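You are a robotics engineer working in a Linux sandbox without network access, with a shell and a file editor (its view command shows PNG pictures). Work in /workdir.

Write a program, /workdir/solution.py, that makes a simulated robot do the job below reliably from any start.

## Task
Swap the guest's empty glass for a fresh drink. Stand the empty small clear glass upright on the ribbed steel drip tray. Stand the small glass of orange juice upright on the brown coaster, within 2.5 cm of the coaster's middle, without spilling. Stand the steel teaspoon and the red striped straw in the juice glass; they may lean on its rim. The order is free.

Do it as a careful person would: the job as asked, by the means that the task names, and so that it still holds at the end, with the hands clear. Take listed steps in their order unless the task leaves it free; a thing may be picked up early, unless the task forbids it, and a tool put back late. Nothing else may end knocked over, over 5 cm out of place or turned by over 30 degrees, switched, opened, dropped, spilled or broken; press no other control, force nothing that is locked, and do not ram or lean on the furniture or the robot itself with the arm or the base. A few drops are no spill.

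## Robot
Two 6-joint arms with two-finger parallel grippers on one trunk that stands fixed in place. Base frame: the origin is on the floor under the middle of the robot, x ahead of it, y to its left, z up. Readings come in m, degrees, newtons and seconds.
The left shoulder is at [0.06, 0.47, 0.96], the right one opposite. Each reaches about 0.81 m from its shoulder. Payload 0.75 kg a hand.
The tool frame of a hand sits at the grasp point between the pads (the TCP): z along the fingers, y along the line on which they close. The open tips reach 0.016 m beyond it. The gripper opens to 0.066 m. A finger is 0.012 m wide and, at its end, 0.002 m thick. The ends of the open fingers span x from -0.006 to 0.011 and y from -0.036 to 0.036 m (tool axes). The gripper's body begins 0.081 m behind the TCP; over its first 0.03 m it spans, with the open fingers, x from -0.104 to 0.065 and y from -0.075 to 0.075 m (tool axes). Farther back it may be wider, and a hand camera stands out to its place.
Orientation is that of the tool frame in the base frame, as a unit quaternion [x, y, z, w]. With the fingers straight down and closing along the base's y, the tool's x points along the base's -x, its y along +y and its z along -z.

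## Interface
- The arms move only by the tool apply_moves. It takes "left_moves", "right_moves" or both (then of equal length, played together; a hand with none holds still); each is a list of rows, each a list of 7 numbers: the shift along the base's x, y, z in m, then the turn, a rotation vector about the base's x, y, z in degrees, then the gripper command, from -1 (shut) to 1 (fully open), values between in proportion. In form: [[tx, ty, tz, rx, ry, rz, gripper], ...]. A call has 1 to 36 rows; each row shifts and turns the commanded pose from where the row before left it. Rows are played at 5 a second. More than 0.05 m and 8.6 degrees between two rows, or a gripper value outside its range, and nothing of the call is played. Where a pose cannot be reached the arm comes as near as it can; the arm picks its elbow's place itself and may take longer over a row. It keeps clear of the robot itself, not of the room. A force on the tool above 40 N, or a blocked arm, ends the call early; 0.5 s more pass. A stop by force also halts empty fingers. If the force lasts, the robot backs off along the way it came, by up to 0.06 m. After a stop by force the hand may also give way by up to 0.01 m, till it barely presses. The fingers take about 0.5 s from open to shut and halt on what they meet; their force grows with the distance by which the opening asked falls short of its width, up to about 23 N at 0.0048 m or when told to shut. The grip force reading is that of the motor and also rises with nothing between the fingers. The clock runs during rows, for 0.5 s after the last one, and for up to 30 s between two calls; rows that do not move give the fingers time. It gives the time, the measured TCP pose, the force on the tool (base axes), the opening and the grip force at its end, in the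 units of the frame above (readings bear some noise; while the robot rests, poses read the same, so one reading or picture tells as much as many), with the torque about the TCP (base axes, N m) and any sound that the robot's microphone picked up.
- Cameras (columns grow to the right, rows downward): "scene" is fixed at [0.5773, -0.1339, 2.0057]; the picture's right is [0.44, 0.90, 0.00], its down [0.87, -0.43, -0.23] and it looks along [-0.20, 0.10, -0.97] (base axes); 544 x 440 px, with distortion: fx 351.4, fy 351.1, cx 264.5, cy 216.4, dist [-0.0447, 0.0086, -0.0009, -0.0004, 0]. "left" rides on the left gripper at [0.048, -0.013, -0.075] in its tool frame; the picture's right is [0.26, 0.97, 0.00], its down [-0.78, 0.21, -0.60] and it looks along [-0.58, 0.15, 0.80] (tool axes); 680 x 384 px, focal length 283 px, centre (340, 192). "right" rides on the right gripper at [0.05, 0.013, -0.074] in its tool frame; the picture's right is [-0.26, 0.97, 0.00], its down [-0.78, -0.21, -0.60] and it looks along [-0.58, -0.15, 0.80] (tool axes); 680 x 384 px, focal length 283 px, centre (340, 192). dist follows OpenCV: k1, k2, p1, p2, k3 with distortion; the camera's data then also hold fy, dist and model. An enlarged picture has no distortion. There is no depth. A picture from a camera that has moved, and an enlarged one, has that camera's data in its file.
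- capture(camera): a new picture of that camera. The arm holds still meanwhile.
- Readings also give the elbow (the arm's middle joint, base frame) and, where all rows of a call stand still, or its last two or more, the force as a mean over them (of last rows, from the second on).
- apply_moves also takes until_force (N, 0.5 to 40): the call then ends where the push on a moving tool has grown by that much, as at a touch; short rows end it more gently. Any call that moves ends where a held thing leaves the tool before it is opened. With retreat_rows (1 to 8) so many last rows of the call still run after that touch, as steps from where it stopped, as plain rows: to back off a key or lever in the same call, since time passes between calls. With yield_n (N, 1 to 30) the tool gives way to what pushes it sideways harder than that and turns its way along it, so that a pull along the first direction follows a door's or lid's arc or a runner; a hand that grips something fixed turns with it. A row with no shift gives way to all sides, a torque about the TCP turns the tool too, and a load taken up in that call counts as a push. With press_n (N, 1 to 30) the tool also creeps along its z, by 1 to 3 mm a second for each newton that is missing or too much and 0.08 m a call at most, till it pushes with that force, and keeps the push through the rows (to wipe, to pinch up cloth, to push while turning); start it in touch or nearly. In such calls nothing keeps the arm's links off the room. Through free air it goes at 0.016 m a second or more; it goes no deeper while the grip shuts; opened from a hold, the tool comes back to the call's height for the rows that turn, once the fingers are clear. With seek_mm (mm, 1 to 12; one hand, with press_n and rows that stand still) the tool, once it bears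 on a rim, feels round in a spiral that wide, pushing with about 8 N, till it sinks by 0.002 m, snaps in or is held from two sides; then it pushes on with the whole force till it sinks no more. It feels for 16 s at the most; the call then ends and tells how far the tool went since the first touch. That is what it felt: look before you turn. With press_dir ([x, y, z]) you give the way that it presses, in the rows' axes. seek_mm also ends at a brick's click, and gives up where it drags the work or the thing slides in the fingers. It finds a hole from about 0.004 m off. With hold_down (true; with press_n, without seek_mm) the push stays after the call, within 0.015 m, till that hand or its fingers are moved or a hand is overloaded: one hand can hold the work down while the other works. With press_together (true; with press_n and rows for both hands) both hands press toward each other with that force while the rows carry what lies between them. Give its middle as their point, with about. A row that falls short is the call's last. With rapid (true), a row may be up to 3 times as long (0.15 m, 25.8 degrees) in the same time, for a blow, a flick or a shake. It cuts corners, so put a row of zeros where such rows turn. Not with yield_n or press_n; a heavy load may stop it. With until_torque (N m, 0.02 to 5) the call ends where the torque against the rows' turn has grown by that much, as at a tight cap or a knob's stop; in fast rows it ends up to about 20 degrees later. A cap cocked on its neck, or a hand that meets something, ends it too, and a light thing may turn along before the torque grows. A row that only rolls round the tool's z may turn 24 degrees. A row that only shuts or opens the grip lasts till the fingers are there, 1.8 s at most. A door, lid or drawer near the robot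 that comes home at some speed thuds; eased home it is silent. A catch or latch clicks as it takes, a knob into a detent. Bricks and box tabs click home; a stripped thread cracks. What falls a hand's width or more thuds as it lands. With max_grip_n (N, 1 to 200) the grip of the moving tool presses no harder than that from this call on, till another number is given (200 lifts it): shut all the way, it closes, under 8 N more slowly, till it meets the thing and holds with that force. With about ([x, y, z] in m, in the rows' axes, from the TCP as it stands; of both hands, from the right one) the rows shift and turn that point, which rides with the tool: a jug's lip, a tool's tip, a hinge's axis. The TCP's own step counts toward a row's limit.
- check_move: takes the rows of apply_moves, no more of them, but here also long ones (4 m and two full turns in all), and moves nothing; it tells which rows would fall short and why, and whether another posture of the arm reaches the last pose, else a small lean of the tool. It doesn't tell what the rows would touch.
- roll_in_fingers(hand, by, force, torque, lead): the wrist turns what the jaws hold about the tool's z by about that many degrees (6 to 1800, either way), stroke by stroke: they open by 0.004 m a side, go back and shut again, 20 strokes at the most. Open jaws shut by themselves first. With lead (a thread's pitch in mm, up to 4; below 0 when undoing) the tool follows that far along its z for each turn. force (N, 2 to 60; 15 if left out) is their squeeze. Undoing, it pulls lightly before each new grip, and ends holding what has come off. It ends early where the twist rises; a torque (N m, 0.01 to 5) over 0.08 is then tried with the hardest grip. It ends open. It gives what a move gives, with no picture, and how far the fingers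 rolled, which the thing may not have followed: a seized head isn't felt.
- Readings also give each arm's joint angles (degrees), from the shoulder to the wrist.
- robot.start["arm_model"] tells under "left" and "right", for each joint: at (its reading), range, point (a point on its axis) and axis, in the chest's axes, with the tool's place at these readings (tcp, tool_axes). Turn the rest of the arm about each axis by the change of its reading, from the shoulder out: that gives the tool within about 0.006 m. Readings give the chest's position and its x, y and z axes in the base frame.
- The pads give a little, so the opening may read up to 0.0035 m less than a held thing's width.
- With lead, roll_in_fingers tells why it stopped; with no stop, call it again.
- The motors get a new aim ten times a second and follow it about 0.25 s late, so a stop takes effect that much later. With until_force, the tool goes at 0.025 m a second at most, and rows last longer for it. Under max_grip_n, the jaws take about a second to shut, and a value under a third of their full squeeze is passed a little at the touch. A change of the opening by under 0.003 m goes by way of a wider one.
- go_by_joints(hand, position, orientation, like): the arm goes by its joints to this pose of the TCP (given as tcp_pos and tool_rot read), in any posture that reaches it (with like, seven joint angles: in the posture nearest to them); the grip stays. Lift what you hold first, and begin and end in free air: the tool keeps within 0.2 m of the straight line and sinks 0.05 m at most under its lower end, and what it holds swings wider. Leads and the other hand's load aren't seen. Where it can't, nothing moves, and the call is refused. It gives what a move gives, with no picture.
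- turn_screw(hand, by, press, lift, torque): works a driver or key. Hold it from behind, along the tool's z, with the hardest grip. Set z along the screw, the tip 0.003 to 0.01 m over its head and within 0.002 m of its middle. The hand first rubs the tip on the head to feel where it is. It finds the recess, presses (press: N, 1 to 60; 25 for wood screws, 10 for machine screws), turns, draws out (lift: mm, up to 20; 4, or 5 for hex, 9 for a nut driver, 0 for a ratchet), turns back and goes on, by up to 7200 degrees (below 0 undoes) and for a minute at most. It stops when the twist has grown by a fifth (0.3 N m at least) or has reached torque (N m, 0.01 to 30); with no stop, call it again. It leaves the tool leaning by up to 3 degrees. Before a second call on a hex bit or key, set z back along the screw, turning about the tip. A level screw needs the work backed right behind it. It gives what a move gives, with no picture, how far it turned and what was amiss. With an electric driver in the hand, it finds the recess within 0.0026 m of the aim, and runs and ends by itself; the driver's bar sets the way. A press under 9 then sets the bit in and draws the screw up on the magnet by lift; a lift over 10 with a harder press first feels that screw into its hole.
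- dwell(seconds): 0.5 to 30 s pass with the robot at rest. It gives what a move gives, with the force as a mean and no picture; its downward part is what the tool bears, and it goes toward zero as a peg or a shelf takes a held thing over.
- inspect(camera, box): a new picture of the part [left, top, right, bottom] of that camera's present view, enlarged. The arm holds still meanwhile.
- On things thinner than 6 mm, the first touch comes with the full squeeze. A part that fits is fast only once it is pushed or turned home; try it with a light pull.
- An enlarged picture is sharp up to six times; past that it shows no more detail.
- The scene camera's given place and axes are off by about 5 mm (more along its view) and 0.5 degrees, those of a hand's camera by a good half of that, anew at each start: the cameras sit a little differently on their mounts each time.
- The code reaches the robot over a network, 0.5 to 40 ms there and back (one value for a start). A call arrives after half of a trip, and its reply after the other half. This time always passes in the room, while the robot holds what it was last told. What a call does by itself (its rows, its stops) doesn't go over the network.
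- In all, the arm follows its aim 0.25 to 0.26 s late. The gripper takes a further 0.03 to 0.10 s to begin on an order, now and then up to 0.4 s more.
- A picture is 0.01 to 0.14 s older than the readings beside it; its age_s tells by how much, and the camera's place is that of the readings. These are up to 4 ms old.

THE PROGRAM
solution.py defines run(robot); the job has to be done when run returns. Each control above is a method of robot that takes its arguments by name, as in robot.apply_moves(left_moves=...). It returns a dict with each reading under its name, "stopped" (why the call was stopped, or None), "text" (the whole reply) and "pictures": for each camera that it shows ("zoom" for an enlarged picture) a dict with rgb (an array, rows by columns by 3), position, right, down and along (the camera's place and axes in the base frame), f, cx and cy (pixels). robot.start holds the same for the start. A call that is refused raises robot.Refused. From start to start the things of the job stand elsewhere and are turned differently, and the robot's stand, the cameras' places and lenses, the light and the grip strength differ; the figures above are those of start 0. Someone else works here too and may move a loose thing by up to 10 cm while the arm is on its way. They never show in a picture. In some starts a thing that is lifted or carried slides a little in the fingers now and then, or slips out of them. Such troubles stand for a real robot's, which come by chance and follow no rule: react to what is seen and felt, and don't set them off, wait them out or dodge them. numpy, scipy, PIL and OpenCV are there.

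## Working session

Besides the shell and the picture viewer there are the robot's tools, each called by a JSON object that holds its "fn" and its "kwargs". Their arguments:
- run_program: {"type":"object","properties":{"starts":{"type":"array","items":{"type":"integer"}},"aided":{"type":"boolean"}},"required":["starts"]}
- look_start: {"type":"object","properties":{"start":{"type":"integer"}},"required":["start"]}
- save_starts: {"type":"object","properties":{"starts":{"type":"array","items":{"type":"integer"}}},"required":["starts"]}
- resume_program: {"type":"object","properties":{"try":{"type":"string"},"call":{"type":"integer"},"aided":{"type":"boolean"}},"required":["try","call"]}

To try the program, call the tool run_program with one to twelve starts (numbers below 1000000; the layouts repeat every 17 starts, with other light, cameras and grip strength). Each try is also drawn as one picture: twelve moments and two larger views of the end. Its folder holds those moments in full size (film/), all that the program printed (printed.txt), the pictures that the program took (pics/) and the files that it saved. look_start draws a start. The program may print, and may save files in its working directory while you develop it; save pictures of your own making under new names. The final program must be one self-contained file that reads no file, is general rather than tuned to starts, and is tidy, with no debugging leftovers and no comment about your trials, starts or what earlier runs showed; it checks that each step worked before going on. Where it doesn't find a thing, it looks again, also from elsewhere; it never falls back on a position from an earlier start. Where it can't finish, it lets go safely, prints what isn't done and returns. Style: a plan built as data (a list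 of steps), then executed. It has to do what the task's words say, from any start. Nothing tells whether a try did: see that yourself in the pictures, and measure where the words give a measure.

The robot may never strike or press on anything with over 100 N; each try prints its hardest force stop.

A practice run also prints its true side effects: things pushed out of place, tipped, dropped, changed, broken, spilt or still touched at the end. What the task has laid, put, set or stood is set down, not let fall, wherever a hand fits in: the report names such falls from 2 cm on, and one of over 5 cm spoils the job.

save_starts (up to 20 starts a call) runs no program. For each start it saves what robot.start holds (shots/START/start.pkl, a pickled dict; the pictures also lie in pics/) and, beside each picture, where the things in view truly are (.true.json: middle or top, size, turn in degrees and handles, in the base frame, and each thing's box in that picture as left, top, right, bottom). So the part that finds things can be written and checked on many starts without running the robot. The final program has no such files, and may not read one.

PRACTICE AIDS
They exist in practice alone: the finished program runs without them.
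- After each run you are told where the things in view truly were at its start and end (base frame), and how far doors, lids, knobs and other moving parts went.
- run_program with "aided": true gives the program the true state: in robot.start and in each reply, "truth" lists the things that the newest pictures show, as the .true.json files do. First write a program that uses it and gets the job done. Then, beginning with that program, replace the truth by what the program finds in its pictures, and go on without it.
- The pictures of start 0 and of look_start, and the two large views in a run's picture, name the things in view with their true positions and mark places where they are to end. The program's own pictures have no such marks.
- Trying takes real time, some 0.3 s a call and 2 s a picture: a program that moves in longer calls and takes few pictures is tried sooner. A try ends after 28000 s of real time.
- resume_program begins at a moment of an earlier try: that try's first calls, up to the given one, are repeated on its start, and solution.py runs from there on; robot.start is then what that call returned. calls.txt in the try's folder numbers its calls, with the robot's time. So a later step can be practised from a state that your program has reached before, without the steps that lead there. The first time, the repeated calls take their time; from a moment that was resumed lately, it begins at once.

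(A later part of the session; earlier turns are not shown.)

```bash
cd /workdir; cat src/b_vision.py
```

```text
# ---------------------------------------------------------------- seeing

UNSEEN_FIT = 0.2


def project(picture, points):
    rays = points - picture["position"]
    depth = np.maximum(rays @ picture["along"], 0.004)
    return np.stack([picture["cx"] + picture["f"] * (rays @ picture["right"]) / depth,
                     picture["cy"] + picture["f"] * (rays @ picture["down"]) / depth], axis=-1)


def ramp(value, low, high):
    return np.clip((value - low) / (high - low), 0, 1)


def span(reach, step):
    return step * np.arange(-round(reach / step), round(reach / step) + 1)


class TopView:
    """A picture redrawn as if taken from above, true to scale at the height of its centre.

    Its layers tell how well each cell fits a colour, or hold the doubled angle of an edge in it.
    Edges that run along the ribs' direction, if one is given, are levelled out.
    """

    def __init__(self, picture, centre, half, cell, hidden=(), ribs=None):
        self.eye, self.centre, self.cell = np.array(picture["position"]), centre, cell
        self.middle = int(half / cell)
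        x, y = np.mgrid[-self.middle:self.middle + 1, -self.middle:self.middle + 1] * cell
        self.places = centre + np.dstack([x, y, 0 * x])
        pixels = project(picture, self.places).astype(np.float32)
        clear = np.ones(picture["rgb"].shape[:2], np.float32)
        for corners in hidden:
            cv2.fillConvexPoly(clear, cv2.convexHull(project(picture, corners).astype(np.int32)), 0)
        self.seen = cv2.erode(cv2.remap(clear, pixels, None, cv2.INTER_NEAREST), np.ones((5, 5)), borderValue=0)
        self.rgb = cv2.remap(picture["rgb"], pixels, None, cv2.INTER_LINEAR, borderMode=cv2.BORDER_REPLICATE)
        rgb = self.blur(self.rgb.astype(np.float32), 0.0004)
        self.layers = {name: layer * self.seen for name, layer in {**self.colours(rgb), **self.edges(rgb, ribs)}.items()}

    def blur(self, layer, width):
        return cv2.GaussianBlur(layer, (0, 0), width / self.cell)

    def colours(self, rgb):
        r, g, b = np.moveaxis(rgb, 2, 0) + 4
        green, blue = g / r, b / r
        orange = ramp(blue, 0.32, 0.18) * ramp(green, 0.33, 0.42) * ramp(r, 25, 45)
        cork = ramp(blue, 0.2, 0.35) * ramp(blue, 0.95, 0.8) * ramp(green, 0.9, 0.82) * ramp(green, 0.45, 0.55)
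        spot = cv2.getStructuringElement(cv2.MORPH_ELLIPSE, (2 * round(0.004 / self.cell) + 1,) * 2)
        red_spots = cv2.morphologyEx(np.log((r + 8) / (g + 8)), cv2.MORPH_TOPHAT, spot)
        stripes = np.minimum(1, 3 * self.blur(ramp(red_spots, 0.12, 0.3), 0.0015))
        return {"orange": orange, "cork": cork, "stripes": stripes, "dull": 1 - np.maximum(orange, stripes)}

    def edges(self, rgb, ribs):
        bright = np.log(rgb + 15)
        if ribs is not None:
            shifts = np.outer(span(0.009, 0.003), heading(ribs)) / self.cell
            bright -= np.median([cv2.warpAffine(bright, np.array([[1, 0, y], [0, 1, x]]), bright.shape[:2],
                                                borderMode=cv2.BORDER_REPLICATE) for x, y, _ in shifts], axis=0)
        dx, dy = (cv2.Scharr(bright, -1, *order, scale=0.001 / 32 / self.cell) for order in ((0, 1), (1, 0)))
        along, across, power = (self.blur(part.sum(axis=2), 0.0008)
                                for part in (dx * dx - dy * dy, 2 * dx * dy, dx * dx + dy * dy))
        noise = 1.5 * np.median(power[self.seen > 0]) if self.seen.any() else 0.0
        around = 0.5 * (power + self.blur(power, 0.003)) + noise
        return {"edge": (along + 1j * across) / (around + 1e-4), "glint": (along + 1j * across) / (around + 0.06)}

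    def spread(self, heights):
        """How much larger things at these heights are drawn."""
        return (self.eye[2] - self.centre[2]) / np.maximum(self.eye[2] - heights, 0.01)

    def flatten(self, points):
        return self.eye + (points - self.eye) * self.spread(points[..., 2:])

    def match(self, part, pose, shifts):
        """How well a part of a shape fits at the pose, shifted by each pair of the shifts along x and y."""
        points, weights, layer = pose.to_base(part.points), part.weights, self.layers[part.layer]
        if part.tangents is not None:
            ways = self.flatten(pose.to_base(part.points + 0.01 * part.tangents)) - self.flatten(points)
            weights = -weights * np.exp(-2j * np.arctan2(ways[:, 1], ways[:, 0]))
        cells = (self.flatten(points) - self.centre)[:, :2, None] + self.spread(points[:, 2, None, None]) * shifts
        cells = np.clip(np.rint(cells / self.cell).astype(np.int32) + self.middle, 0, 2 * self.middle)
        cells = cells[:, 0, :, None] * len(layer) + cells[:, 1, None, :]
        found = np.tensordot(weights.astype(layer.dtype), layer.take(cells), 1).real
        wanted = part.weights.clip(0).astype(np.float32)
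        unseen = wanted.sum() - np.tensordot(wanted, self.seen.take(cells), 1)
        return np.maximum((found + UNSEEN_FIT * unseen) / wanted.sum(), 0.01)

    def fit(self, thing, shape, shifts, yaws=(0.0,), rises=(0.0,), tilts=(0.0,)):
        """The thing shifted, turned and raised to where its shape fits best.

        The tilts, about the view's centre, allow for a camera that looks up or down more than it is read to.
        """
        level = heading(angle_of(self.centre - self.eye) + np.pi / 2)
        best = replace(thing, score=0.0)
        for yaw, rise, tilt in product(thing.yaw + np.array(yaws), rises, tilts):
            pose = Pose(thing.pos + rise * UP, about_z(yaw)).turned(turn(tilt * level), self.centre)
            scores = np.prod([self.match(part, pose, shifts) for part in shape], axis=0) ** (1 / len(shape))
            scores *= 1 - 5 * tilt ** 2 - 1000 * rise ** 2
            row, column = np.unravel_index(scores.argmax(), scores.shape)
            if scores[row, column] > best.score:
                best = replace(thing, pos=thing.pos + [shifts[row], shifts[column], rise], yaw=wrap(yaw),
                               score=float(scores[row, column]), tilt=tilt)
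        return best


@dataclass
class Part:
    """Points of a shape at which a layer is to be found, or (weight below 0) not to be."""
    layer: str
    points: np.ndarray
    weights: np.ndarray
    tangents: np.ndarray = None


def patch(layer, inside, outside):
    weights = np.r_[np.full(len(inside), 1 / len(inside)), np.full(len(outside), -0.7 / len(outside))]
    return Part(layer, np.vstack([inside, outside]), weights)


def outline(layer, curves, weights=None):
    counts = [len(curve) for curve in curves]
    return Part(layer, np.vstack(curves), np.repeat(weights or [1.0] * len(curves), counts),
                np.vstack([np.gradient(curve, axis=0) for curve in curves]))


def mirrored(curve):
    return [curve, curve * [1, -1, 1]]


def spoon_shape():
    x = np.linspace(-0.064, 0.018, 15)
    side = np.c_[x, np.interp(x, [-0.04, 0.018], [0.004, 0.002]),
                 np.interp(x, [-0.064, -0.045, 0.0], [0.002, 0.004, 0.012])]
    end = circle(np.array([-0.0655, 0.0, 0.002]), 0.004, 12)[4:9]
    beyond = np.linspace([-0.075, 0.004, 0.002], [-0.085, 0.004, 0.002], 3)
    radii = np.array([0.0222, 0.014, 0.0])
    normals = circle(0 * UP, 1.0, 28)[np.r_[-13:14]] * radii
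    bowl = normals * radii / np.linalg.norm(normals, axis=1, keepdims=True) + [0.0475, 0.0, 0.008]
    return [outline("glint", [*mirrored(side[3:]), *mirrored(side[:3]), end, *mirrored(beyond)],
                    [1, 1, 2, 2, 2, -2, -2]), outline("glint", [bowl])]


def straw_shape():
    axis = np.linspace([-0.096, 0, 0.003], [0.096, 0, 0.003], 33)
    beyond = np.linspace([0.102, 0, 0.003], [0.116, 0, 0.003], 6)
    return [patch("stripes", axis, np.vstack([beyond, beyond * [-1, 1, 1], *mirrored(axis[::3] + [0, 0.01, 0])]))]


def tray_shape():
    (a, b), z = TRAY_SIZE / 2, TRAY_HEIGHT
    ribs = [np.linspace([x, 0.014 - b, z], [x, b - 0.014, z], 4) for x in np.linspace(0.008 - a, a - 0.008, 15)]
    return [outline("edge", ribs), outline("edge", mirrored(np.linspace([-a, b - 0.003, z], [a, b - 0.003, z], 12)))]


def coaster_shape():
    top = COASTER_HEIGHT * UP
    return [patch("cork", circle(top, COASTER_RADIUS - 0.005, 32), circle(top, COASTER_RADIUS + 0.005, 32)),
            outline("edge", [circle(top, COASTER_RADIUS, 48)])]


def juice_shape():
    top = JUICE_LEVEL * UP
    inside = np.vstack([circle(top, 0.9 * JUICE_RADIUS, 20), circle(top, 0.55 * JUICE_RADIUS, 8)])
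    return [patch("orange", inside, circle(top, JUICE_RADIUS + 0.005, 20)),
            outline("edge", [circle(top, JUICE_RADIUS, 40)])]


def glass_shape(sight):
    """The rim, the foot, and the flanks as they stand out to an eye that lies so far from the foot."""
    above_apex = sight[2] * np.tan(WALL_SLOPE) + FOOT_RADIUS
    aside = np.arccos(min(1.0, above_apex / np.hypot(sight[0], sight[1])))
    flanks = [np.linspace(FOOT_RADIUS * way, RIM_RADIUS * way + GLASS_HEIGHT * UP, 2 + int(8 * aside))
              for way in (heading(angle_of(sight) + aside), heading(angle_of(sight) - aside))]
    return [outline("edge", [circle(GLASS_HEIGHT * UP, RIM_RADIUS - 0.001, 56), *flanks,
                             circle(0.004 * UP, FOOT_RADIUS - 0.001, 20)])]


def leaning_shape(name):
    over_juice = leaning_axis(0.047, 0.072, 8)
    if name == "straw":
        axis = leaning_axis(0.048, 0.190, 25)
        return [patch("stripes", axis, np.vstack(mirrored(axis + [0, 0.01, 0]))),
                patch("stripes", over_juice, leaning_axis(0.0, 0.02, 5))]
    return [patch("dull", over_juice, np.vstack(mirrored(over_juice + [0, 0.008, 0]))),
            outline("edge", mirrored(leaning_axis(0.055, 0.135, 14) + [0, 0.0025, 0]))]


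SHAPES = {"juice": juice_shape, "coaster": coaster_shape, "tray": tray_shape, "spoon": spoon_shape, "straw": straw_shape}
SYMMETRY = {"spoon": rad(360), "straw": rad(180), "tray": rad(180)}
LEVEL = {"tray": TRAY_HEIGHT, "coaster": COASTER_HEIGHT, "juice": JUICE_LEVEL, "empty": GLASS_HEIGHT, **AXIS_HEIGHT}
EXTENT = {"tray": 0.13, "coaster": 0.06, "juice": 0.06, "empty": 0.07, "straw": 0.12, "spoon": 0.09}
LEAST_SCORE = {"tray": 0.55, "coaster": 0.55, "juice": 0.45, "empty": 0.36, "straw": 0.6, "spoon": 0.48}
LEAST_BY_HAND = {"juice": 0.3, "empty": 0.28, "straw": 0.4, "spoon": 0.3}
LEAST_LEANING = {"straw": 0.38, "spoon": 0.6}
LEAST_ON_RIBS = 0.25


def locate(view, thing, shape, reach, turning=np.pi, rises=(0.0,), tilts=(0.0,)):
    """The thing where its shape fits the view best, within so much of its place and its yaw."""
    if not thing.standing:
        turning = min(turning, SYMMETRY.get(thing.name, 0.0) / 2)
    rough = view.fit(thing, shape, span(reach, 0.002 if reach < 0.1 else 0.003), span(turning, rad(4)), rises, tilts)
    rough = replace(rough, pos=at_height(rough.pos, thing.pos[2]))
    return view.fit(rough, shape, span(0.004, 0.001), span(min(turning, rad(3)), rad(1)), rises, tilts)


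class Eyes:
    """Takes enlarged pictures, and finds things in them."""

    def __init__(self, robot, arms):
        self.robot = robot
        self.first_pose = {arm.side: arm.pose for arm in arms}

    def enlarge(self, camera, points):
        """A picture of the part of the camera's view that would have shown the points at the start."""
        whole = self.robot.start["pictures"][camera]
        size = np.array(whole["rgb"].shape[1::-1])
        pixels = project(whole, points).clip(0, size)
        low, high = pixels.min(axis=0), pixels.max(axis=0)
        half = size / 2 * max(((high - low) / size).max(), 1 / 8)
        middle = np.clip((low + high) / 2, half, size - half)
        box = [round(value) for value in np.r_[middle - half, middle + half]]
        return self.robot.inspect(camera=camera, box=box)["pictures"]["zoom"]

    def scene(self, centre, radius):
        return self.enlarge("scene", circle(centre, radius, 12))

    def hand(self, arm, points):
        return self.enlarge(arm.side, self.first_pose[arm.side].to_base(arm.pose.to_tool(points)))

    @staticmethod
    def fingers(arm):
        low, high = hand_boxes(arm.width)
        return [arm.pose.to_base(np.array(list(product(*zip(a, b))))) for a, b in zip(low[4:], high[4:])]

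    @staticmethod
    def spot(picture, thing, reach, hidden=(), ribs=None):
        """The thing's best place within reach of where it is supposed, turned any way."""
        view = TopView(picture, thing.pos + LEVEL[thing.name] * UP, reach + EXTENT[thing.name],
                       0.0007 if reach < 0.1 else 0.001, hidden, ribs)
        shape = SHAPES[thing.name]() if thing.name in SHAPES else glass_shape(view.eye - thing.pos)
        return locate(view, thing, shape, reach)

    @staticmethod
    def leaning(picture, name, glass):
        """The rod as it leans in the glass, or None."""
        view = TopView(picture, glass.pos + JUICE_LEVEL * UP, 0.17, 0.0008)
        glass = locate(view, glass, juice_shape(), 0.03)
        rod = locate(view, Thing(name, glass.pos, standing=True), leaning_shape(name), 0.008)
        return rod if rod.score > LEAST_LEANING[name] else None

    def glass_by_hand(self, arm, glass, reach, hidden=()):
        rim = glass.pos + GLASS_HEIGHT * UP
        picture = self.hand(arm, np.vstack([circle(rim, RIM_RADIUS + 0.6 * reach, 12), circle(glass.pos, 0.04, 12)]))
        view = TopView(picture, rim, reach + 0.08, 0.0006, [*self.fingers(arm), *hidden])
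        return locate(view, glass, glass_shape(view.eye - glass.pos), reach, rises=span(0.008, 0.004))

    def rod_by_hand(self, arm, rod, reach):
        picture = self.hand(arm, np.vstack([circle(end, 0.03, 8) for end in rod.points()]))
        view = TopView(picture, at_height(arm.pose.pos, rod.pos[2] + LEVEL[rod.name]),
                       apart(arm.pose.pos, rod.pos) + EXTENT[rod.name] + reach, 0.0008, self.fingers(arm))
        return locate(view, rod, SHAPES[rod.name](), reach, turning=rad(12), tilts=span(rad(6), rad(2)))
```

```bash
cd /workdir; cat src/c_plan.py
```

```text
# ---------------------------------------------------------------- planning

BITE = 0.009
GLASS_OPENING, ROD_OPENING = 0.046, 0.030
CARRY_HEIGHT = 0.030
GRIP_FROM_FOOT = {"spoon": 0.096, "straw": 0.160}
LEAN = {"spoon": rad(20), "straw": rad(27)}
FOOT_ASIDE = {"spoon": 0.008, "straw": 0.013}


def rim_pose(foot, facing, side, tilt):
    """The pinch on a glass's rim, to the left (side 1) or right (-1) of the way the hand faces."""
    rot = about_z(facing) @ turn([-side * WALL_SLOPE, 0, 0]) @ about_y(np.pi - tilt)
    rim = foot + GLASS_HEIGHT * UP + side * (RIM_RADIUS - 0.001) * heading(facing + np.pi / 2)
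    return Pose(rim, rot).backed(-BITE)


def over_glass(grasp):
    return grasp.backed(BITE + FINGERTIP - 0.028 / grasp.rot[2, 2])


def crowding(poses, boxes, points, least=0.008, ample=0.035):
    """A cost for coming near the points; infinite where the hand would not pass."""
    room = min(clearance(pose, boxes, points) for pose in poses)
    return np.inf if room < least else 3 * max(0.0, 1 - room / ample) ** 2


@dataclass
class GlassMove:
    cost: float
    arm: Arm
    side: int
    tilt: float
    facing_from: float
    facing_to: float


def plan_glass_move(arms, start, goal, obstacles):
    """The easiest pinch that takes a glass from start to goal, or None."""
    boxes, moves = hand_boxes(GLASS_OPENING), []
    for arm, side, tilt in product(arms, (1, -1), rad([10, 20, 28, 36, 44, 52])):
        ends = []
        for foot in (start, goal):
            options = []
            for swivel in rad([0, 20, -20, 45, -45, 70, -70]):
                facing = arm.bearing(foot) + swivel
                grasp = rim_pose(foot, facing, side, tilt)
                poses = grasp, grasp.shifted(CARRY_HEIGHT * UP), over_glass(grasp)
                cost = arm.strain(*poses) + 0.5 * abs(swivel)
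                if np.isfinite(cost):
                    options.append((cost + crowding(poses, boxes, obstacles), facing))
            ends.append(min(options, default=(np.inf, 0.0)))
        moves.append(GlassMove(ends[0][0] + ends[1][0] + 3 * tilt ** 2, arm, side, tilt, ends[0][1], ends[1][1]))
    best = min(moves, key=lambda move: move.cost)
    return best if np.isfinite(best.cost) else None


def carry_poses(grasp, final, held_foot, obstacles):
    """Poses that take a held glass low over the counter, round what stands in its way."""
    start, goal = grasp.to_base(held_foot), final.to_base(held_foot)
    swivel = turn_vector(final.rot @ grasp.rot.T)[2]
    tall = obstacles[obstacles[:, 2] > COUNTER + 0.02]
    sideways = heading(angle_of(goal - start) + np.pi / 2)
    boxes, routes = hand_boxes(0.0), []
    for bulge, hop in [(b, 0) for b in (0, 0.03, -0.03, 0.06, -0.06, 0.1, -0.1, 0.14, -0.14)] + [(0, 0.09)]:
        if bulge * sideways[0] < -0.035:
            continue
        poses, room = [], 0.1
        for t in eased(int((apart(start, goal) + abs(bulge) + 2 * hop + 0.1 * abs(swivel)) / 0.016) + 2):
            foot = at_height(start + t * (goal - start), COUNTER + CARRY_HEIGHT)
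            foot += np.sin(np.pi * t) * bulge * sideways + min(1, 3 * np.sin(np.pi * t)) * hop * UP
            poses.append(grasp.turned(about_z(t * swivel), start).shifted(foot - start))
            room = min(room, clearance(poses[-1], boxes, tall), gap(Thing("glass", foot).points(), tall))
        routes.append((30 * max(0, 0.03 - room) + abs(bulge) + 5 * hop, poses))
    return min(routes, key=lambda route: route[0])[1]


@dataclass
class RodGrip:
    """How a lying rod is taken: the fingers point towards its foot by pitch, and lean sideways by roll."""
    arm: Arm
    name: str
    reverse: bool
    flip: bool
    pitch: float
    roll: float
    from_foot: float

    def ends(self, rod):
        """The rod's foot and top."""
        half = heading(rod.yaw + np.pi * self.reverse) * LENGTH[self.name] / 2
        middle = rod.pos + AXIS_HEIGHT[self.name] * UP
        return np.array([middle + half, middle - half])

    def pose(self, rod):
        """The hand with its fingertips on the counter, either side of the rod."""
        foot, top = self.ends(rod)
        rot = (about_z(angle_of(foot - top)) @ turn([self.roll, 0, 0])
               @ about_y(np.pi - self.pitch) @ about_z(np.pi * self.flip))
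        pose = Pose(foot + (top - foot) * self.from_foot / LENGTH[self.name], rot).backed(FINGERTIP - 0.003)
        tip = FINGERTIP * rot[2, 2] - 0.006 * abs(rot[2, 0]) - 0.004 * abs(rot[2, 1])
        return Pose(at_height(pose.pos, rod.pos[2] - tip), rot)

    def hover(self, rod):
        """The hand over the rod, far enough along it for the hand camera to see both its ends."""
        pose = self.pose(rod).backed(0.035).shifted(0.008 * UP)
        eye, sight, way = pose.to_base(HAND_CAMERA), pose.rot @ about_y(rad(-11)) @ UP, heading(angle_of(pose.rot[:, 0]))
        seen_from = eye + sight * (rod.pos[2] - eye[2]) / sight[2]
        return pose.shifted(max(0.0, ((self.ends(rod) - seen_from) @ way).max()) * way)

    def cost(self, rod, obstacles):
        poses = self.pose(rod), self.hover(rod)
        cost = self.arm.strain(*poses) + 50 * self.roll ** 2 + 1.5 * self.pitch ** 2 + 0.5 * self.flip
        if np.isfinite(cost):
            cost += crowding(poses, hand_boxes(ROD_OPENING), obstacles, least=0.002, ample=0.015)
            cost += crowding(poses[1:], hand_boxes(FULL_OPENING), obstacles)
        return cost


def rod_grips(arms, rod, obstacles, places):
    """For each way in which the rod can lie in a hand, the cheapest grip and its cost."""
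    found = []
    for arm, reverse, flip, pitch, from_foot in product(
            arms, (False, True) if rod.name == "straw" else (False,), (False, True),
            rad([-35, -25, -15, 0, 10, 20, 30]), places):
        grips = [RodGrip(arm, rod.name, reverse, flip, pitch, roll, from_foot)
                 for roll in rad([0, 7, -7, 14, -14, 21, -21])]
        cost, grip = min(((grip.cost(rod, obstacles), grip) for grip in grips), key=lambda pair: pair[0])
        if np.isfinite(cost):
            found.append((cost, grip))
    return sorted(found, key=lambda pair: pair[0])


def leaning_poses(name, held, glass, towards, spin):
    """The hand with the held rod's foot over the glass, and with it on the glass's floor."""
    down = -np.cos(LEAN[name]) * UP - np.sin(LEAN[name]) * heading(towards)
    own = (held[0] - held[1]) / np.linalg.norm(held[0] - held[1])
    axis = np.cross(own, down)
    rot = turn(spin * down) @ turn(axis / np.linalg.norm(axis) * np.arccos(np.clip(own @ down, -1, 1)))
    feet = (glass.pos + (GLASS_HEIGHT + 0.022) * UP,
            glass.pos + (GLASS_FLOOR + 0.005) * UP - FOOT_ASIDE[name] * heading(towards))
    return [Pose(foot - rot @ held[0], rot) for foot in feet]


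def plan_insertion(arm, name, held, glass, obstacles, neighbour):
    """The cost and the two poses of the best way to set the held rod into the glass.

    neighbour is the direction in which another rod leans there already, or None.
    """
    options = []
    for towards, spin in product(rad(np.arange(0, 360, 20)), rad(np.arange(0, 360, 15))):
        poses = leaning_poses(name, held, glass, towards, spin)
        cost = arm.strain(*poses) + 1.5 * (1 + poses[0].rot[2, 2]) ** 2
        if neighbour is not None:
            cost += 1.5 * (abs(wrap(towards - neighbour)) - rad(70)) ** 2
        if np.isfinite(cost):
            options.append((cost, poses))
    boxes, best = hand_boxes(0.024), (np.inf, None)
    for cost, poses in sorted(options, key=lambda option: option[0]):
        if cost >= best[0]:
            break
        if lowest(poses[1], boxes) > COUNTER + 0.025:
            cost += crowding(poses + [poses[1].backed(0.03)], boxes, obstacles, least=0.004, ample=0.018)
            if cost < best[0]:
                best = cost, poses
    return best


def plan_rod(arms, rod, glass, obstacles, neighbour):
    """The cost and the grip with which the rod goes into the glass most easily."""
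    best = np.inf, None
    for cost, grip in rod_grips(arms, rod, obstacles, [GRIP_FROM_FOOT[rod.name]]):
        if cost < best[0] and grip.pitch >= 0 and not grip.flip and apart(grip.arm.shoulder, glass.pos) < 0.8:
            held = grip.pose(rod).to_tool(grip.ends(rod))
            cost += plan_insertion(grip.arm, rod.name, held, glass, obstacles, neighbour)[0]
            if cost < best[0]:
                best = cost, grip
    return best


def plan_relay(arms, rod, glass, obstacles, neighbour, spots):
    """A grip, and a place to lay the rod from where it is easily taken to the glass."""
    firsts = rod_grips(arms, rod, obstacles, [k * LENGTH[rod.name] for k in (0.55, 0.68)])
    seconds = []
    for arm, pitch in product(arms, rad([10, 20, 30])):
        grip = RodGrip(arm, rod.name, False, False, pitch, 0.0, GRIP_FROM_FOOT[rod.name])
        held = grip.pose(rod).to_tool(grip.ends(rod))
        seconds.append((min(plan_insertion(arm, rod.name, held, glass, obstacles, neighbour)[0], 8.0), grip))
    places = []
    for spot in spots:
        cost = min(later + grip.cost(spot, obstacles) for later, grip in seconds)
        if np.isfinite(cost):
            cost += 3 * max(0.0, 1 - gap(spot.points(), obstacles) / 0.06) + 2 * apart(spot.pos, rod.pos)
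            places.append((cost, spot))
    best = np.inf, None, None
    for cost, spot in sorted(places, key=lambda pair: pair[0]):
        for first, grip in firsts[:16]:
            if cost + first < best[0]:
                laid = replace(spot, yaw=spot.yaw + np.pi * grip.reverse)
                total = cost + first + 0.5 * grip.cost(laid, obstacles)
                if total < best[0]:
                    best = total, grip, laid
    return best
```

```bash
cd /workdir; cat src/d_job.py
```

```text
# ---------------------------------------------------------------- the job

NAMES = ("tray", "coaster", "juice", "empty", "straw", "spoon")
TILES = [np.array([x, y, COUNTER]) for x in (0.44, 0.64) for y in np.linspace(-0.5, 0.5, 6)]
TILE_REACH = 0.11


class Job:
    """What is known about the things, and what the arms do with them."""

    def __init__(self, robot):
        self.arms = [Arm(robot, "left"), Arm(robot, "right")]
        self.eyes = Eyes(robot, self.arms)
        self.things = {}
        self.lost = set(NAMES)
        self.not_there = []
        self.footprint = np.zeros((0, 2))
        self.offset = {arm: np.zeros(3) for arm in self.arms}
        self.put_back = {}
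        self.relays = []

    # ------------------------------------------------------------ knowing

    def obstacles(self, *but):
        points = [thing.points() for name, thing in self.things.items() if name not in but]
        return np.vstack(points + [np.array([[5.0, 0.0, 1.0]])])

    def base_of(self, thing):
        """The name of the tray or the coaster that the thing is on, or None."""
        bases = [name for name in HEIGHT if name in self.things and thing.name not in HEIGHT]
        return next((name for name in bases if self.things[name].inset(thing.pos) > 0), None)

    def grounded(self, thing):
        return replace(thing, pos=at_height(thing.pos, COUNTER + HEIGHT.get(self.base_of(thing), 0.0)))

    def trust(self, thing):
        """Falls each time that a hand has looked for the thing in vain at this place."""
        return 0.7 ** sum(other.name == thing.name and apart(other.pos, thing.pos) < 0.02 for other in self.not_there)

    def spot(self, picture, thing, reach, hidden=()):
        """The thing's best place in the picture, with a score that is 1 where it is just good enough."""
        on_ribs = thing.name == "empty" and self.base_of(thing) == "tray"
        look_alikes = {"spoon": ("straw", "juice", "empty", "coaster", "tray"), "empty": ("juice",)}.get(thing.name, ())
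        hidden = [*hidden, *(self.things[name].points() for name in look_alikes if name not in self.lost)]
        seen = self.eyes.spot(picture, thing, reach, hidden, self.things["tray"].yaw + np.pi / 2 if on_ribs else None)
        if thing.name == "empty" and "juice" not in self.lost and apart(seen.pos, self.things["juice"].pos) < 0.065:
            seen.score = 0.0
        return replace(self.grounded(seen), score=seen.score / (LEAST_ON_RIBS if on_ribs else LEAST_SCORE[thing.name]))

    def close_up(self, thing, reach=0.03):
        picture = self.eyes.scene(thing.pos + 0.5 * LEVEL[thing.name] * UP, EXTENT[thing.name] + reach)
        return self.spot(picture, thing, reach)

    def search(self, name, tiles):
        """The likeliest place of the thing on the whole counter."""
        guesses = [self.spot(picture, Thing(name, centre), TILE_REACH) for centre, picture in zip(TILES, tiles)]
        guesses.sort(key=lambda guess: -guess.score * self.trust(guess))
        guesses = guesses[:1] + [guess for guess in guesses[1:4] if apart(guess.pos, guesses[0].pos) > 0.03
                                 and guess.score > 0.7 * guesses[0].score]
        if name == "empty":
            guesses += [self.grounded(Thing(name, self.things[base].pos)) for base in HEIGHT if base in self.things]
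        return max(map(self.close_up, guesses), key=lambda seen: seen.score * self.trust(seen))

    def look(self):
        """See every thing afresh: first where it was, and failing that all over the counter."""
        tiles = None
        for name in NAMES:
            known = self.things.get(name)
            if known and known.standing:
                seen = self.eyes.leaning(self.eyes.scene(self.things["juice"].pos + GLASS_HEIGHT * UP, 0.13),
                                         name, self.things["juice"])
            else:
                seen = known and self.close_up(known)
                seen = seen if seen and seen.score * self.trust(seen) > 1.05 else None
            if seen is None:
                tiles = tiles or [self.eyes.scene(centre, 0.2) for centre in TILES]
                seen = self.search(name, tiles)
                seen = seen if seen.score > 1 else None
            note(f"look {seen}", None, name)
            if seen:
                self.things[name] = seen
                self.lost.discard(name)
                if name in HEIGHT or (name in LENGTH and not seen.standing):
                    self.footprint = np.vstack([self.footprint, seen.points()[:, :2]])
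            elif not (known and known.standing and known.score):
                self.lost.add(name)

    def need(self, name):
        """The thing. If the scene camera does not show it, the hand cameras look for it along the counter."""
        if name not in self.lost:
            return self.things[name]
        guesses = []
        for arm in self.arms:
            for y in np.sign(arm.shoulder[1]) * np.array([0.1, 0.3, 0.5]):
                facing = about_z(arm.bearing(np.array([0.4, y, COUNTER])) / 2)
                self.travel(arm, Pose(np.array([0.38, y, COUNTER + 0.19]), facing @ about_y(np.pi)))
                centre = at_height(arm.pose.to_base(np.array([-0.15, 0, 0])), COUNTER)
                picture = self.eyes.hand(arm, circle(centre, 0.22, 12))
                guesses.append(self.spot(picture, Thing(name, centre), 0.16, self.eyes.fingers(arm)))
            self.park(arm)
        best = max(guesses, key=lambda guess: guess.score * self.trust(guess))
        note(f"sweep {best}", None, name)
        if best.score < 0.9:
            raise Trouble(f"the {name} is nowhere to be seen")
        self.things[name] = best
        self.lost.discard(name)
        return best

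    def free_spots(self, name):
        """Places on the counter, amid or beyond the things, where this one could be put down for a while."""
        counter = Delaunay(np.vstack([self.footprint, self.footprint + [0.15, 0]]))
        obstacles, yaws = self.obstacles(name), rad(np.arange(-90, 91, 22.5)) if name in LENGTH else [0.0]
        spots = [Thing(name, np.array([x, y, COUNTER]), yaw)
                 for x, y, yaw in product(np.arange(0.445, 0.63, 0.035), np.arange(-0.35, 0.3, 0.035), yaws)]
        return [spot for spot in spots if (counter.find_simplex(spot.points()[:, :2] + [0.015, 0]) >= 0).all()
                and gap(spot.points(), obstacles) > 0.025]

    def stands_on(self, name, place):
        if self.lost & {name, place}:
            return False
        margin = FOOT_RADIUS + 0.01 if place == "tray" else COASTER_RADIUS - 0.017
        if any(thing.standing for thing in self.things.values()):
            margin -= 0.006
        return self.things[place].inset(self.things[name].pos) > margin

    def stands_in(self, name, place):
        return not self.lost & {name, place} and self.things[name].standing

    # ------------------------------------------------------------ moving

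    def travel(self, arm, goal, load=(), speed=0.3, **options):
        """Rise, swing over everything on the counter and come down to the goal."""
        start, boxes = arm.forward(arm.aim), hand_boxes(arm.opening)
        obstacles, routes = self.obstacles(), []
        load = np.reshape(load, (-1, 3))

        def bottom(pose):
            return min([lowest(pose, boxes), *pose.to_base(load)[:, 2]])

        for height in COUNTER + GLASS_HEIGHT + np.array([0.022, 0.05, 0.08, 0.12, 0.16]):
            high = [arm.raised(pose, max(0.0, height - bottom(pose))) for pose in (start, goal)]
            swing = arm.swing_path(*high, speed)
            room = min(min(clearance(pose, boxes, obstacles), gap(pose.to_base(load), obstacles),
                           bottom(pose) - COUNTER - GLASS_HEIGHT) for pose in map(arm.forward, swing))
            routes.append((room, arm.line_path(start, high[0], 0.5 * speed) + swing
                           + arm.line_path(high[1], goal, 0.4 * speed)))
            if room > 0.02:
                break
        arm.follow(max(routes, key=lambda route: route[0])[1], **options)

    def park(self, arm):
        """Take the arm back beside its shoulder, out of the scene camera's way."""
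        if not arm.parked:
            outwards = np.sign(arm.shoulder[1]) * rad(40)
            pose = Pose(arm.shoulder + 0.27 * heading(outwards) + 0.16 * UP, about_z(outwards) @ about_y(np.pi))
            self.travel(arm, pose, speed=0.45)
            arm.parked = True

    def clear_hands(self):
        """Put down whatever is held, let go and draw both arms back."""
        for arm, _ in product(self.arms, range(3)):
            with suppress(Trouble):
                put_back = self.put_back.pop(arm, None)
                if arm.holds() and put_back:
                    put_back()
                if arm.opening == 0:
                    arm.grip(ROD_OPENING)
                self.park(arm)

    def line_up(self, arm, thing, hover, by_hand):
        """Hover over the thing and see it with the hand camera. Gives it as this arm reckons places."""
        seen = replace(thing, pos=thing.pos + self.offset[arm])
        self.travel(arm, hover(seen), opening=FULL_OPENING)
        for reach in (0.04, 0.02, 0.02):
            expected, seen = seen, by_hand(arm, replace(seen, pos=at_height(seen.pos, thing.pos[2])), reach)
            note(f"hand {seen}", arm, thing.name)
            if seen.score < LEAST_BY_HAND[thing.name] * self.trust(thing):
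                self.not_there.append(thing)
                raise Trouble(f"the {thing.name} is not under the hand")
            if apart(seen.pos, thing.pos + self.offset[arm]) > 0.04 * (2 - self.trust(thing)):
                self.not_there.append(thing)
                raise Trouble(f"the {thing.name} has moved")
            if apart(seen.pos, expected.pos) < 0.008:
                break
            arm.line(hover(seen), speed=0.08)
        if apart(seen.pos, thing.pos) < 0.025:
            self.offset[arm] = (seen.pos - thing.pos) * [1, 1, 0]
        return seen

    # ------------------------------------------------------------ the glasses

    def stand_glass(self, name, place):
        glass = self.need(name)
        goal = self.need(place).pos + HEIGHT[place] * UP
        riders = [rod for rod in LENGTH if name == "juice" and self.stands_in(rod, name)]
        obstacles = self.obstacles(name)
        if gap(Thing(name, goal).points(), self.obstacles(name, place, *riders)) < 0.01:
            raise Trouble(f"the {place} is not free")
        move = plan_glass_move(self.arms, glass.pos, goal, obstacles)
        if move is None:
            for spot in sorted(self.free_spots(name), key=lambda spot: abs(spot.pos[1]) + spot.pos[0])[:12]:
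                move = (plan_glass_move(self.arms, spot.pos, goal, obstacles)
                        and plan_glass_move(self.arms, glass.pos, spot.pos, obstacles))
                if move:
                    goal = spot.pos
                    break
            else:
                raise Trouble(f"no arm can take the {name} to the {place}")
        arm = move.arm
        note(f"glass {name} {arm.side} side {move.side} tilt {np.degrees(move.tilt):.0f}")

        def pinch(foot, facing=move.facing_from):
            return rim_pose(foot, facing, move.side, move.tilt)

        seen = self.line_up(arm, glass, lambda thing: over_glass(pinch(thing.pos)), self.eyes.glass_by_hand)
        grasp = pinch(seen.pos)
        arm.line(over_glass(grasp), speed=0.06, opening=GLASS_OPENING, rest=1)
        arm.line(grasp, speed=0.06)
        arm.settle()
        note("before shut", arm, name)
        arm.grip(0.0)
        note("shut", arm, name)
        if not 0.0015 < arm.width < 0.009:
            self.not_there.append(glass)
            raise Trouble(f"the fingers missed the {name}")
        foot, obstacles = grasp.to_tool(seen.pos), self.obstacles(name, *riders)
        self.put_back[arm] = lambda: self.carry_glass(arm, foot, grasp, obstacles)
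        final = pinch(goal + at_height(self.offset[arm], seen.pos[2] - glass.pos[2]), move.facing_to)
        self.carry_glass(arm, foot, final, obstacles, name)
        self.things[name] = replace(glass, pos=goal)
        self.park(arm)

    def carry_glass(self, arm, foot, final, obstacles, name=None):
        """Take the held glass, whose foot lies so in the tool frame, to the final pose and leave it there."""
        route = carry_poses(arm.forward(arm.aim), final, foot, obstacles)
        arm.line(route[0], speed=0.04)
        note("lifted", arm, name)
        arm.follow([arm.inverse(pose) for pose in route])
        note("carried", arm, name)
        if not arm.holds():
            raise Trouble("the glass has slipped")
        arm.touch_down(final, above=0.012, below=0.02)
        note(f"down nominal z {final.pos[2]:.3f}", arm, name)
        arm.grip(0.04)
        note("open", arm, name)
        arm.line(over_glass(final), speed=0.06, free=False)

    # ------------------------------------------------------------ the spoon and the straw

    def take_rod(self, grip, rod):
        """Pick the rod up. Gives its foot and its top in the tool frame."""
        arm = grip.arm
        note(f"rod {grip.name} {arm.side} flip {grip.flip} pitch {np.degrees(grip.pitch):.0f} roll {np.degrees(grip.roll):.0f} from {grip.from_foot:.3f}")
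        seen = self.line_up(arm, rod, grip.hover, self.eyes.rod_by_hand)
        grasp = grip.pose(seen)
        arm.line(grasp.shifted(0.03 * UP), speed=0.08, opening=ROD_OPENING)
        arm.touch_down(grasp, above=0.008, below=0.03, push=9)
        note(f"touched nominal z {grasp.pos[2]:.4f}", arm, grip.name)
        arm.grip(0.0)
        note("shut", arm, grip.name)
        held = Pose(at_height(arm.pose.pos, grasp.pos[2]), arm.pose.rot).to_tool(grip.ends(seen)) * [1, 0, 1]
        self.put_back[arm] = lambda: self.lay_rod(grip, held, rod)
        arm.line(grasp.shifted(0.03 * UP), speed=0.05, free=False)
        note("lifted", arm, grip.name, held)
        if not arm.holds():
            self.not_there.append(rod)
            raise Trouble(f"the fingers missed the {rod.name}")
        return held

    def lay_rod(self, grip, held, spot):
        arm = grip.arm
        pose = grip.pose(replace(spot, pos=spot.pos + self.offset[arm]))
        self.things.pop(spot.name, None)
        self.travel(arm, pose.shifted(0.03 * UP), np.linspace(*held, 12))
        self.things[spot.name] = spot
        arm.touch_down(pose, above=0.008, below=0.012)
        arm.grip(ROD_OPENING)
        note("laid", arm, grip.name)
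        arm.line(pose.shifted(0.035 * UP), speed=0.08, free=False)
        self.park(arm)

    def stand_rod(self, name, place):
        glass, rod = self.need(place), self.need(name)
        obstacles = self.obstacles(name, self.base_of(rod))
        neighbour = next((thing.yaw for thing in self.things.values() if thing.standing), None)
        cost, grip = plan_rod(self.arms, rod, glass, obstacles, neighbour)
        if cost > 3 and (grip is None or self.relays.count(name) < 2):
            relayed, first, spot = plan_relay(self.arms, rod, glass, obstacles, neighbour, self.free_spots(name))
            note(f"direct {cost:.1f} relayed {relayed:.1f} {spot}")
            if relayed + 1 < cost:
                self.lay_rod(first, self.take_rod(first, rod), spot)
                self.relays.append(name)
                return
        if grip is None:
            raise Trouble(f"no arm can take the {name} to the {place}")
        rehearse(self, grip, rod, glass, neighbour)
        self.insert(grip.arm, name, self.take_rod(grip, rod), glass, neighbour)

    def insert(self, arm, name, held, glass, neighbour):
        """Bring the held rod's foot over the glass, line it up by the hand camera and lower it in."""
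        del self.things[name]
        self.lost.add(name)
        seen = replace(glass, pos=glass.pos + self.offset[arm])
        poses = plan_insertion(arm, name, held, seen, self.obstacles(), neighbour)[1]
        if poses is None:
            raise Trouble(f"the {name} cannot be turned into the glass")
        self.travel(arm, poses[0], np.linspace(*held, 12), speed=0.2)
        arm.settle()
        note("entry", arm, name, held)
        at_entry(self, arm, name, held, glass, poses)
        if not arm.holds():
            raise Trouble(f"the {name} has slipped")
        final = poses[1]
        del self.put_back[arm]
        arm.line(final.shifted(0.012 * UP), speed=0.05)
        foot, top = final.to_base(held)
        self.things[name] = Thing(name, glass.pos, angle_of(top - foot), standing=True)
        arm.line(final, speed=0.03, free=False)
        note("final", arm, name, held)
        arm.grip(0.024)
        note("released", arm, name)
        arm.line(final.backed(0.035), speed=0.05)
        self.park(arm)
        note("parked", arm, name)


# ---------------------------------------------------------------- the plan

@dataclass(frozen=True)
class Step:
    text: str
    thing: str
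    place: str
    do: callable
    holds: callable


PLAN = [
    Step("stand the empty glass on the drip tray", "empty", "tray", Job.stand_glass, Job.stands_on),
    Step("stand the juice on the coaster", "juice", "coaster", Job.stand_glass, Job.stands_on),
    Step("stand the teaspoon in the juice", "spoon", "juice", Job.stand_rod, Job.stands_in),
    Step("stand the straw in the juice", "straw", "juice", Job.stand_rod, Job.stands_in),
]
ATTEMPTS = 8


def run(robot):
    job, attempts = Job(robot), dict.fromkeys(PLAN, 0)
    while True:
        job.clear_hands()
        job.look()
        open_steps = [step for step in PLAN if not step.holds(job, step.thing, step.place)]
        step = next((step for step in open_steps if attempts[step] < ATTEMPTS), None)
        if step is None:
            break
        attempts[step] += 1
        try:
            step.do(job, step.thing, step.place)
        except Trouble as trouble:
            print(f"{step.text}: {trouble}")
            note(f"TROUBLE {trouble}", None, step.thing)
    print("\n".join(f"not done: {step.text}" for step in open_steps) or "all done")
```

```bash
cd /workdir; cat dev/harness.py dev/collect.py dev/mkset.py dev/vis.py dev/plantest2.py; cat build.sh n.sh; ls runs dev; ls /tmp/*.pkl
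```

```text
import pickle as _pickle
_NM={'steel drip tray':'tray','coaster':'coaster','teaspoon':'spoon','paper straw':'straw'}
class _Rec:
    def __init__(s,robot): s.r=robot; s.start=robot.start; s.log=[('start',{},robot.start)]; s.Refused=robot.Refused; s.last=robot.start
    def __getattr__(s,n):
        def f(**k):
            r=getattr(s.r,n)(**k); s.log.append((n,k,r)); s.last=r
            if 'time' in r: s.t=r['time']; s.reading=r
            return r
        return f
    t=0; reading=None
_REC=[None]
def _truth(r,prev={}):
    o={}; gl=[]
    for t in r.get('truth',[]):
        if 'centre' in t:
            if t['name']=='small glass': gl.append(t)
            elif t['name'] in _NM: o[_NM[t['name']]]=t
    if len(gl)==2: o['empty'],o['juice']=gl
    return o
def note(text,arm=None,name=None,held=None):
    R=_REC[0]; import re; text=re.sub(r'np.float64|array|name=|standing=False, |, tilt=0.0','',re.sub(r'(\.\d{3})\d+',r'\1',text)); import time; s=f'[{len(R.log)-1} {R.t:.0f}s c{time.process_time():.0f}] {text}'
    if arm is not None:
        s+=f' tcp {arm.pose.pos.round(3).tolist()} miss {((arm.pose.pos-arm.forward(arm.aim).pos)*1e3).round().astype(int).tolist()} w {arm.width*1e3:.1f}'
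    t=_truth(R.last).get(name)
    if t:
        s+=f' | true {t["centre"]} yaw {t["yaw"]} tilt {t["tilt"]} z {t["foot_top_z"]}'
    if held is not None:
        e=arm.pose.to_base(held); d=e[0]-e[1]
        s+=f' | mine {e.mean(0).round(3).tolist()} yaw {np.degrees(angle_of(d)):.0f} el {np.degrees(np.arcsin(-d[2]/np.linalg.norm(d))):.0f} footz {e[0][2]:.3f}'
    open('notes.txt','a').write(s+'\n')
def tag(**k): _REC[0].log[-1][1]['_tag']=k
_run=run
def run(robot):
    _REC[0]=_Rec(robot)
    try: _run(_REC[0])
    finally:
        for n,k,r in _REC[0].log:
            for p in r.get('pictures',{}).values():
                p['png']=cv2.imencode('.png',p['rgb'])[1]; p['rgb']=None
        _pickle.dump(_REC[0].log,open('log.pkl','wb'))
def _plain(t): return dict(name=t.name,pos=t.pos.copy(),yaw=t.yaw,standing=t.standing,score=t.score,tilt=t.tilt)
def at_entry(job,arm,name,held,glass,poses):
    job.eyes.scene(glass.pos+.11*UP,.11); tag(kind='entry',name=name,held=held,side=arm.side,glass=glass.pos,offset=job.offset[arm],pose=(arm.pose.pos,arm.pose.rot),aim=(poses[0].pos,poses[0].rot))
def rehearse(job,grip,rod,glass,neighbour):
    arm=grip.arm; held=grip.pose(rod).to_tool(grip.ends(rod)); seen=replace(glass,pos=glass.pos+job.offset[arm])
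    poses=plan_insertion(arm,rod.name,held,seen,job.obstacles(rod.name),neighbour)[1]
    job.travel(arm,poses[0],opening=FULL_OPENING); arm.settle()
    f=job.eyes.glass_by_hand(arm,seen,.035); tag(kind='rehearsal',name=rod.name,side=arm.side,seen=_plain(f),glass=glass.pos,pose=(arm.pose.pos,arm.pose.rot),held=held)
    note(f'rehearsal {f}',arm,'juice')
_close=Job.close_up
def close_up(s,thing,reach=.03):
    f=_close(s,thing,reach); tag(kind='close',thing=_plain(thing),found=_plain(f),things={n:_plain(t) for n,t in s.things.items()}); return f
Job.close_up=close_up
_hand=Eyes.hand
def hand(s,arm,points):
    p=_hand(s,arm,points); _REC[0].log[-1][1]['_arm']=(arm.side,arm.pose.pos,arm.pose.rot,arm.width); return p
Eyes.hand=hand
_rodh=Eyes.rod_by_hand
def rodh(s,arm,rod,reach):
    f=_rodh(s,arm,rod,reach); tag(kind='rod',thing=_plain(rod),found=_plain(f),reach=reach); return f
Eyes.rod_by_hand=rodh
_glh=Eyes.glass_by_hand
def glh(s,arm,g,reach):
    f=_glh(s,arm,g,reach); tag(kind='glass',thing=_plain(g),found=_plain(f),reach=reach); return f
Eyes.glass_by_hand=glh
def _tt():
    return {n:(Thing(n,at_height(t['centre'],t['foot_top_z'][0]),rad(t['yaw'])*(n in SYMMETRY)),t) for n,t in _truth(_REC[0].last).items()}
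def look(s):
    first=not s.things
    if first:
        for c in TILES: s.eyes.scene(c,.2); tag(kind='tile',centre=c)
    else: s.eyes.scene(np.array([.5,0,.9]),.5)
    T=_tt()
    for n in NAMES:
        t,raw=T[n]
        if n in LENGTH and raw['foot_top_z'][1]>.97:
            if not(s.things[n].standing and s.things[n].score) or n=='spoon':
                g=s.things['juice']; f=s.eyes.leaning(s.eyes.scene(g.pos+GLASS_HEIGHT*UP,.13),n,g); tag(kind='lean',name=n,glass=g.pos); note(f'lean {f}',None,n)
                s.things[n]=f or replace(s.things[n],score=.1)
            s.lost.discard(n); continue
        t=s.grounded(t)
        if not first and n in s.things and not s.things[n].standing and s.things[n].score and apart(s.true[n],t.pos)<.003: s.lost.discard(n); continue
        f=s.close_up(t); bad=apart(f.pos,t.pos)>.025 or abs(np.sin(f.yaw-t.yaw))>.2 or (n=='spoon' and abs(wrap(f.yaw-t.yaw))>1)
        note(f'look {"BAD " if bad else "WEAK " if f.score<1.05 else ""}{f}',None,n)
        s.things[n]=replace(t,score=.1) if bad else f; s.lost.discard(n); s.__dict__.setdefault('true',{})[n]=t.pos
        if first and (n in HEIGHT or n in LENGTH): s.footprint=np.vstack([s.footprint,t.points()[:,:2]])
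    if first:
        s.close_up(s.grounded(Thing('empty',s.things['tray'].pos)))
        rng=np.random.default_rng(int(abs(s.arms[0].pose.pos[0])*1e4)); sp=[t for t in s.free_spots('empty') if t.pos[1]>-.1 and t.pos[0]<.56 and gap(t.points(),s.obstacles('empty'))>.04 and apart(t.pos,s.things['empty'].pos)>.1]
        s.spotpos=sp[rng.integers(len(sp))].pos if sp else None
Job.look=look
_sg=Job.stand_glass
def sg(s,name,place):
    if name=='empty' and s.spotpos is not None:
        real=s.things['tray']; p,s.spotpos=s.spotpos,None; need=s.need
        s.need=lambda n: replace(real,pos=p-TRAY_HEIGHT*UP) if n=='tray' else need(n)
        try: _sg(s,name,place)
        finally: s.need=need
        for c in sorted(TILES,key=lambda c:apart(c,p))[:2]: s.eyes.scene(c,.2); tag(kind='tile2',centre=c)
        s.close_up(s.grounded(Thing('empty',s.things['coaster'].pos)))
    else: _sg(s,name,place)
PLAN=[replace(p,do=sg) if p.do is _sg else p for p in PLAN]
exec(open('dev/vis.py').read())
S=dict(close=[],tile=[],rod=[],glass=[],lean=[],entry=[])
for d in sorted(sum([glob.glob(f'runs/{r}_start*') for r in sys.argv[1:]],[])):
    log=load(d); last={}
    for i,(n,k,r) in enumerate(log):
        tr=truth(r); last={**last,**tr}
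        g=k.get('_tag')
        if not g: continue
        p=dict(r['pictures']['zoom']); p['rgb']=None
        kind=g['kind'].rstrip('2')
        if kind in S: S[kind].append(dict(g,run=d[5:],i=i,pic=p,truth=dict(last),arm=k.get('_arm')))
pickle.dump(S,open('/tmp/set.pkl','wb')); print({k:len(v) for k,v in S.items()})
import sys,time; sys.path.insert(0,'/workdir/dev')
from data import *
for f in ('a_base','b_vision','c_plan'): exec(open(f'/workdir/src/{f}.py').read())
def tthings(r): return {n:Thing(n,at_height(t['centre'],t['foot_top_z'][0]),rad(t['yaw'])*(n in SYMMETRY)) for n,t in truth(r).items()}
def showview(v,things=(),layer=None):
    im=np.ascontiguousarray((255*(v.rgb[:,:,::-1]/255.)**.6*(.3+.7*v.seen[...,None])).astype(np.uint8))
    if layer=='edge':
        e=v.layers['edge']; im=cv2.cvtColor(np.dstack([(np.angle(e)/np.pi*90+90),0*e.real+255,abs(e)*255]).astype(np.uint8),cv2.COLOR_HSV2BGR)
    elif layer: im=np.ascontiguousarray((255*np.dstack([v.layers['cork'],v.layers['orange'],v.layers['red']])).astype(np.uint8))
    for t,shape,col in things:
        for part in shape:
            c=(v.flatten(Pose(t.pos,about_z(t.yaw)).turned(turn(getattr(t,'tilt',0)*heading(angle_of(v.centre-v.eye)+np.pi/2)),v.centre).to_base(part.points[part.weights>0]))-v.centre)/v.cell+v.middle
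            for r,q,_ in c: cv2.circle(im,(int(round(q)),int(round(r))),1,col,-1)
    return np.ascontiguousarray(im[::-1,::-1])
def finger_corners(pose,opening):
    lo,hi=hand_boxes(opening)
    return [pose.to_base(np.array(list(product(*zip(a,b))))) for a,b in zip(lo[4:],hi[4:])]
def pose_of(r,side): return Pose(np.array(r[side+'_tcp_pos']),Rotation.from_quat(r[side+'_tool_rot']).as_matrix())
import re
def hand_samples(run,s):
    log=load(f'runs/{run}_start{s}'); out=[]; names=[]
    for l in open(f'runs/{run}_start{s}/printed.txt'):
        m=re.match(r'\[(\d+) \d+s\] (glass|rod) (\w+)',l)
        if m: names.append((int(m[1]),m[3]))
    for i,(n,k,r) in enumerate(log):
        if n=='capture' and k['camera']!='scene':
            name=[b for a,b in names if a<i][-1]; T=tthings(r); T2=tthings(log[i+1][2])
            if name in T: out.append((s,i,name,T[name],r['pictures'][k['camera']],log[i+1][2]['pictures']['zoom'],pose_of(log[i-1][2],k['camera'])))
    return out
def dataset(kind):
    S=pickle.load(open('/tmp/set.pkl','rb'))[kind]
    for s in S: s['pic']['rgb']=cv2.imdecode(s['pic']['png'],1)
    return S
def tthing(s,n):
    t=s['truth'][n]; z=t['foot_top_z'][0]
    return Thing(n,at_height(t['centre'],.9 if n in LENGTH or z<.903 else z),rad(t['yaw'])*(n in SYMMETRY))
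import sys; sys.path.insert(0,'dev')
src=open('dev/plantest.py').read().split("if __name__")[0]; exec(src)
def spots(name,obstacles):
    o=[]
    for x,y,yaw in product(np.arange(.48,.62,.035),np.arange(-.35,.2,.035),rad(np.arange(-90,91,22.5))):
        t=Thing(name,np.array([x,y,COUNTER]),yaw); p=t.points()
        if p[:,0].min()>.43 and gap(p,obstacles)>.025: o.append(t)
    return o
for i in range(17):
    class Rb: start=pickle.load(open(f'/workdir/shots/{i}/start.pkl','rb'))
    arms=[Arm(Rb,'left'),Arm(Rb,'right')]
    W=truth_things(json.load(open(f'/workdir/shots/{i}/pics/000_scene.true.json'))['things'])
    obs=lambda *ex: np.vstack([t.points() for n,t in W.items() if n not in ex])
    W['empty'].pos=at_height(W['tray'].pos,.911); W['juice'].pos=at_height(W['coaster'].pos,.906)
    s=f'{i} cam{np.round(Rb.start["pictures"]["scene"]["position"],2)} glass {W["juice"].pos[:2]}: '
    for n in('spoon','straw'):
        rod=W[n]; best={}
        for cost,grip in rod_grips(arms,rod,obs(n),[GRIP_FROM_FOOT[n]]):
            if grip.pitch>=0 and apart(grip.arm.shoulder,W['juice'].pos)<.8 and cost<best.get(grip.flip,(99,))[0]:
                c=cost+plan_insertion(grip.arm,n,grip.pose(rod).to_tool(grip.ends(rod)),W['juice'],obs(n),None)[0]
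                if c<best.get(grip.flip,(99,))[0]: best[grip.flip]=c,grip
        s+=n+' '+' '.join(f'[f{int(f)} {g.arm.side[0]} c{c:.1f} p{np.degrees(g.pitch):.0f} r{np.degrees(g.roll):.0f}]' for f,(c,g) in sorted(best.items()))+' | '
    print(s)
#!/bin/bash
cd /workdir; cat src/a_base.py src/b_vision.py src/c_plan.py src/d_job.py $1 dev/harness.py > solution.py; python3 -c "import solution"
#!/bin/bash
# n.sh run start [grep args]
sed "s/Thing//; s/pos=//; s/yaw=(0.0), //; s/, tilt=(0.0)//; s/stopped in row//" runs/$1_start$2/notes.txt | cut -c1-${W:-230}
dev:
collect.py
data.py
e1.py
e2.py
exp_eval.py
exp_spoon.py
harness.py
jerr.py
jfit.py
lib0.py
mkset.py
ov.py
plantest.py
plantest2.py
truth_eyes.py
vis.py

runs:
002_start15
003_start15
004_start15
004_start3
004_start40
005_start15
006_start17
006_start18
006_start19
006_start20
006_start21
006_start22
006_start23
006_start24
006_start25
006_start26
006_start27
006_start28
007_start17
007_start18
007_start19
007_start20
007_start21
007_start22
007_start23
007_start24
007_start25
007_start26
007_start27
007_start28
008_start29
008_start30
008_start31
009_start32
009_start33
009_start34
009_start35
009_start36
009_start37
009_start38
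009_start39
009_start41
009_start42
009_start44
009_start45
/tmp/hand.pkl
/tmp/set.pkl
```

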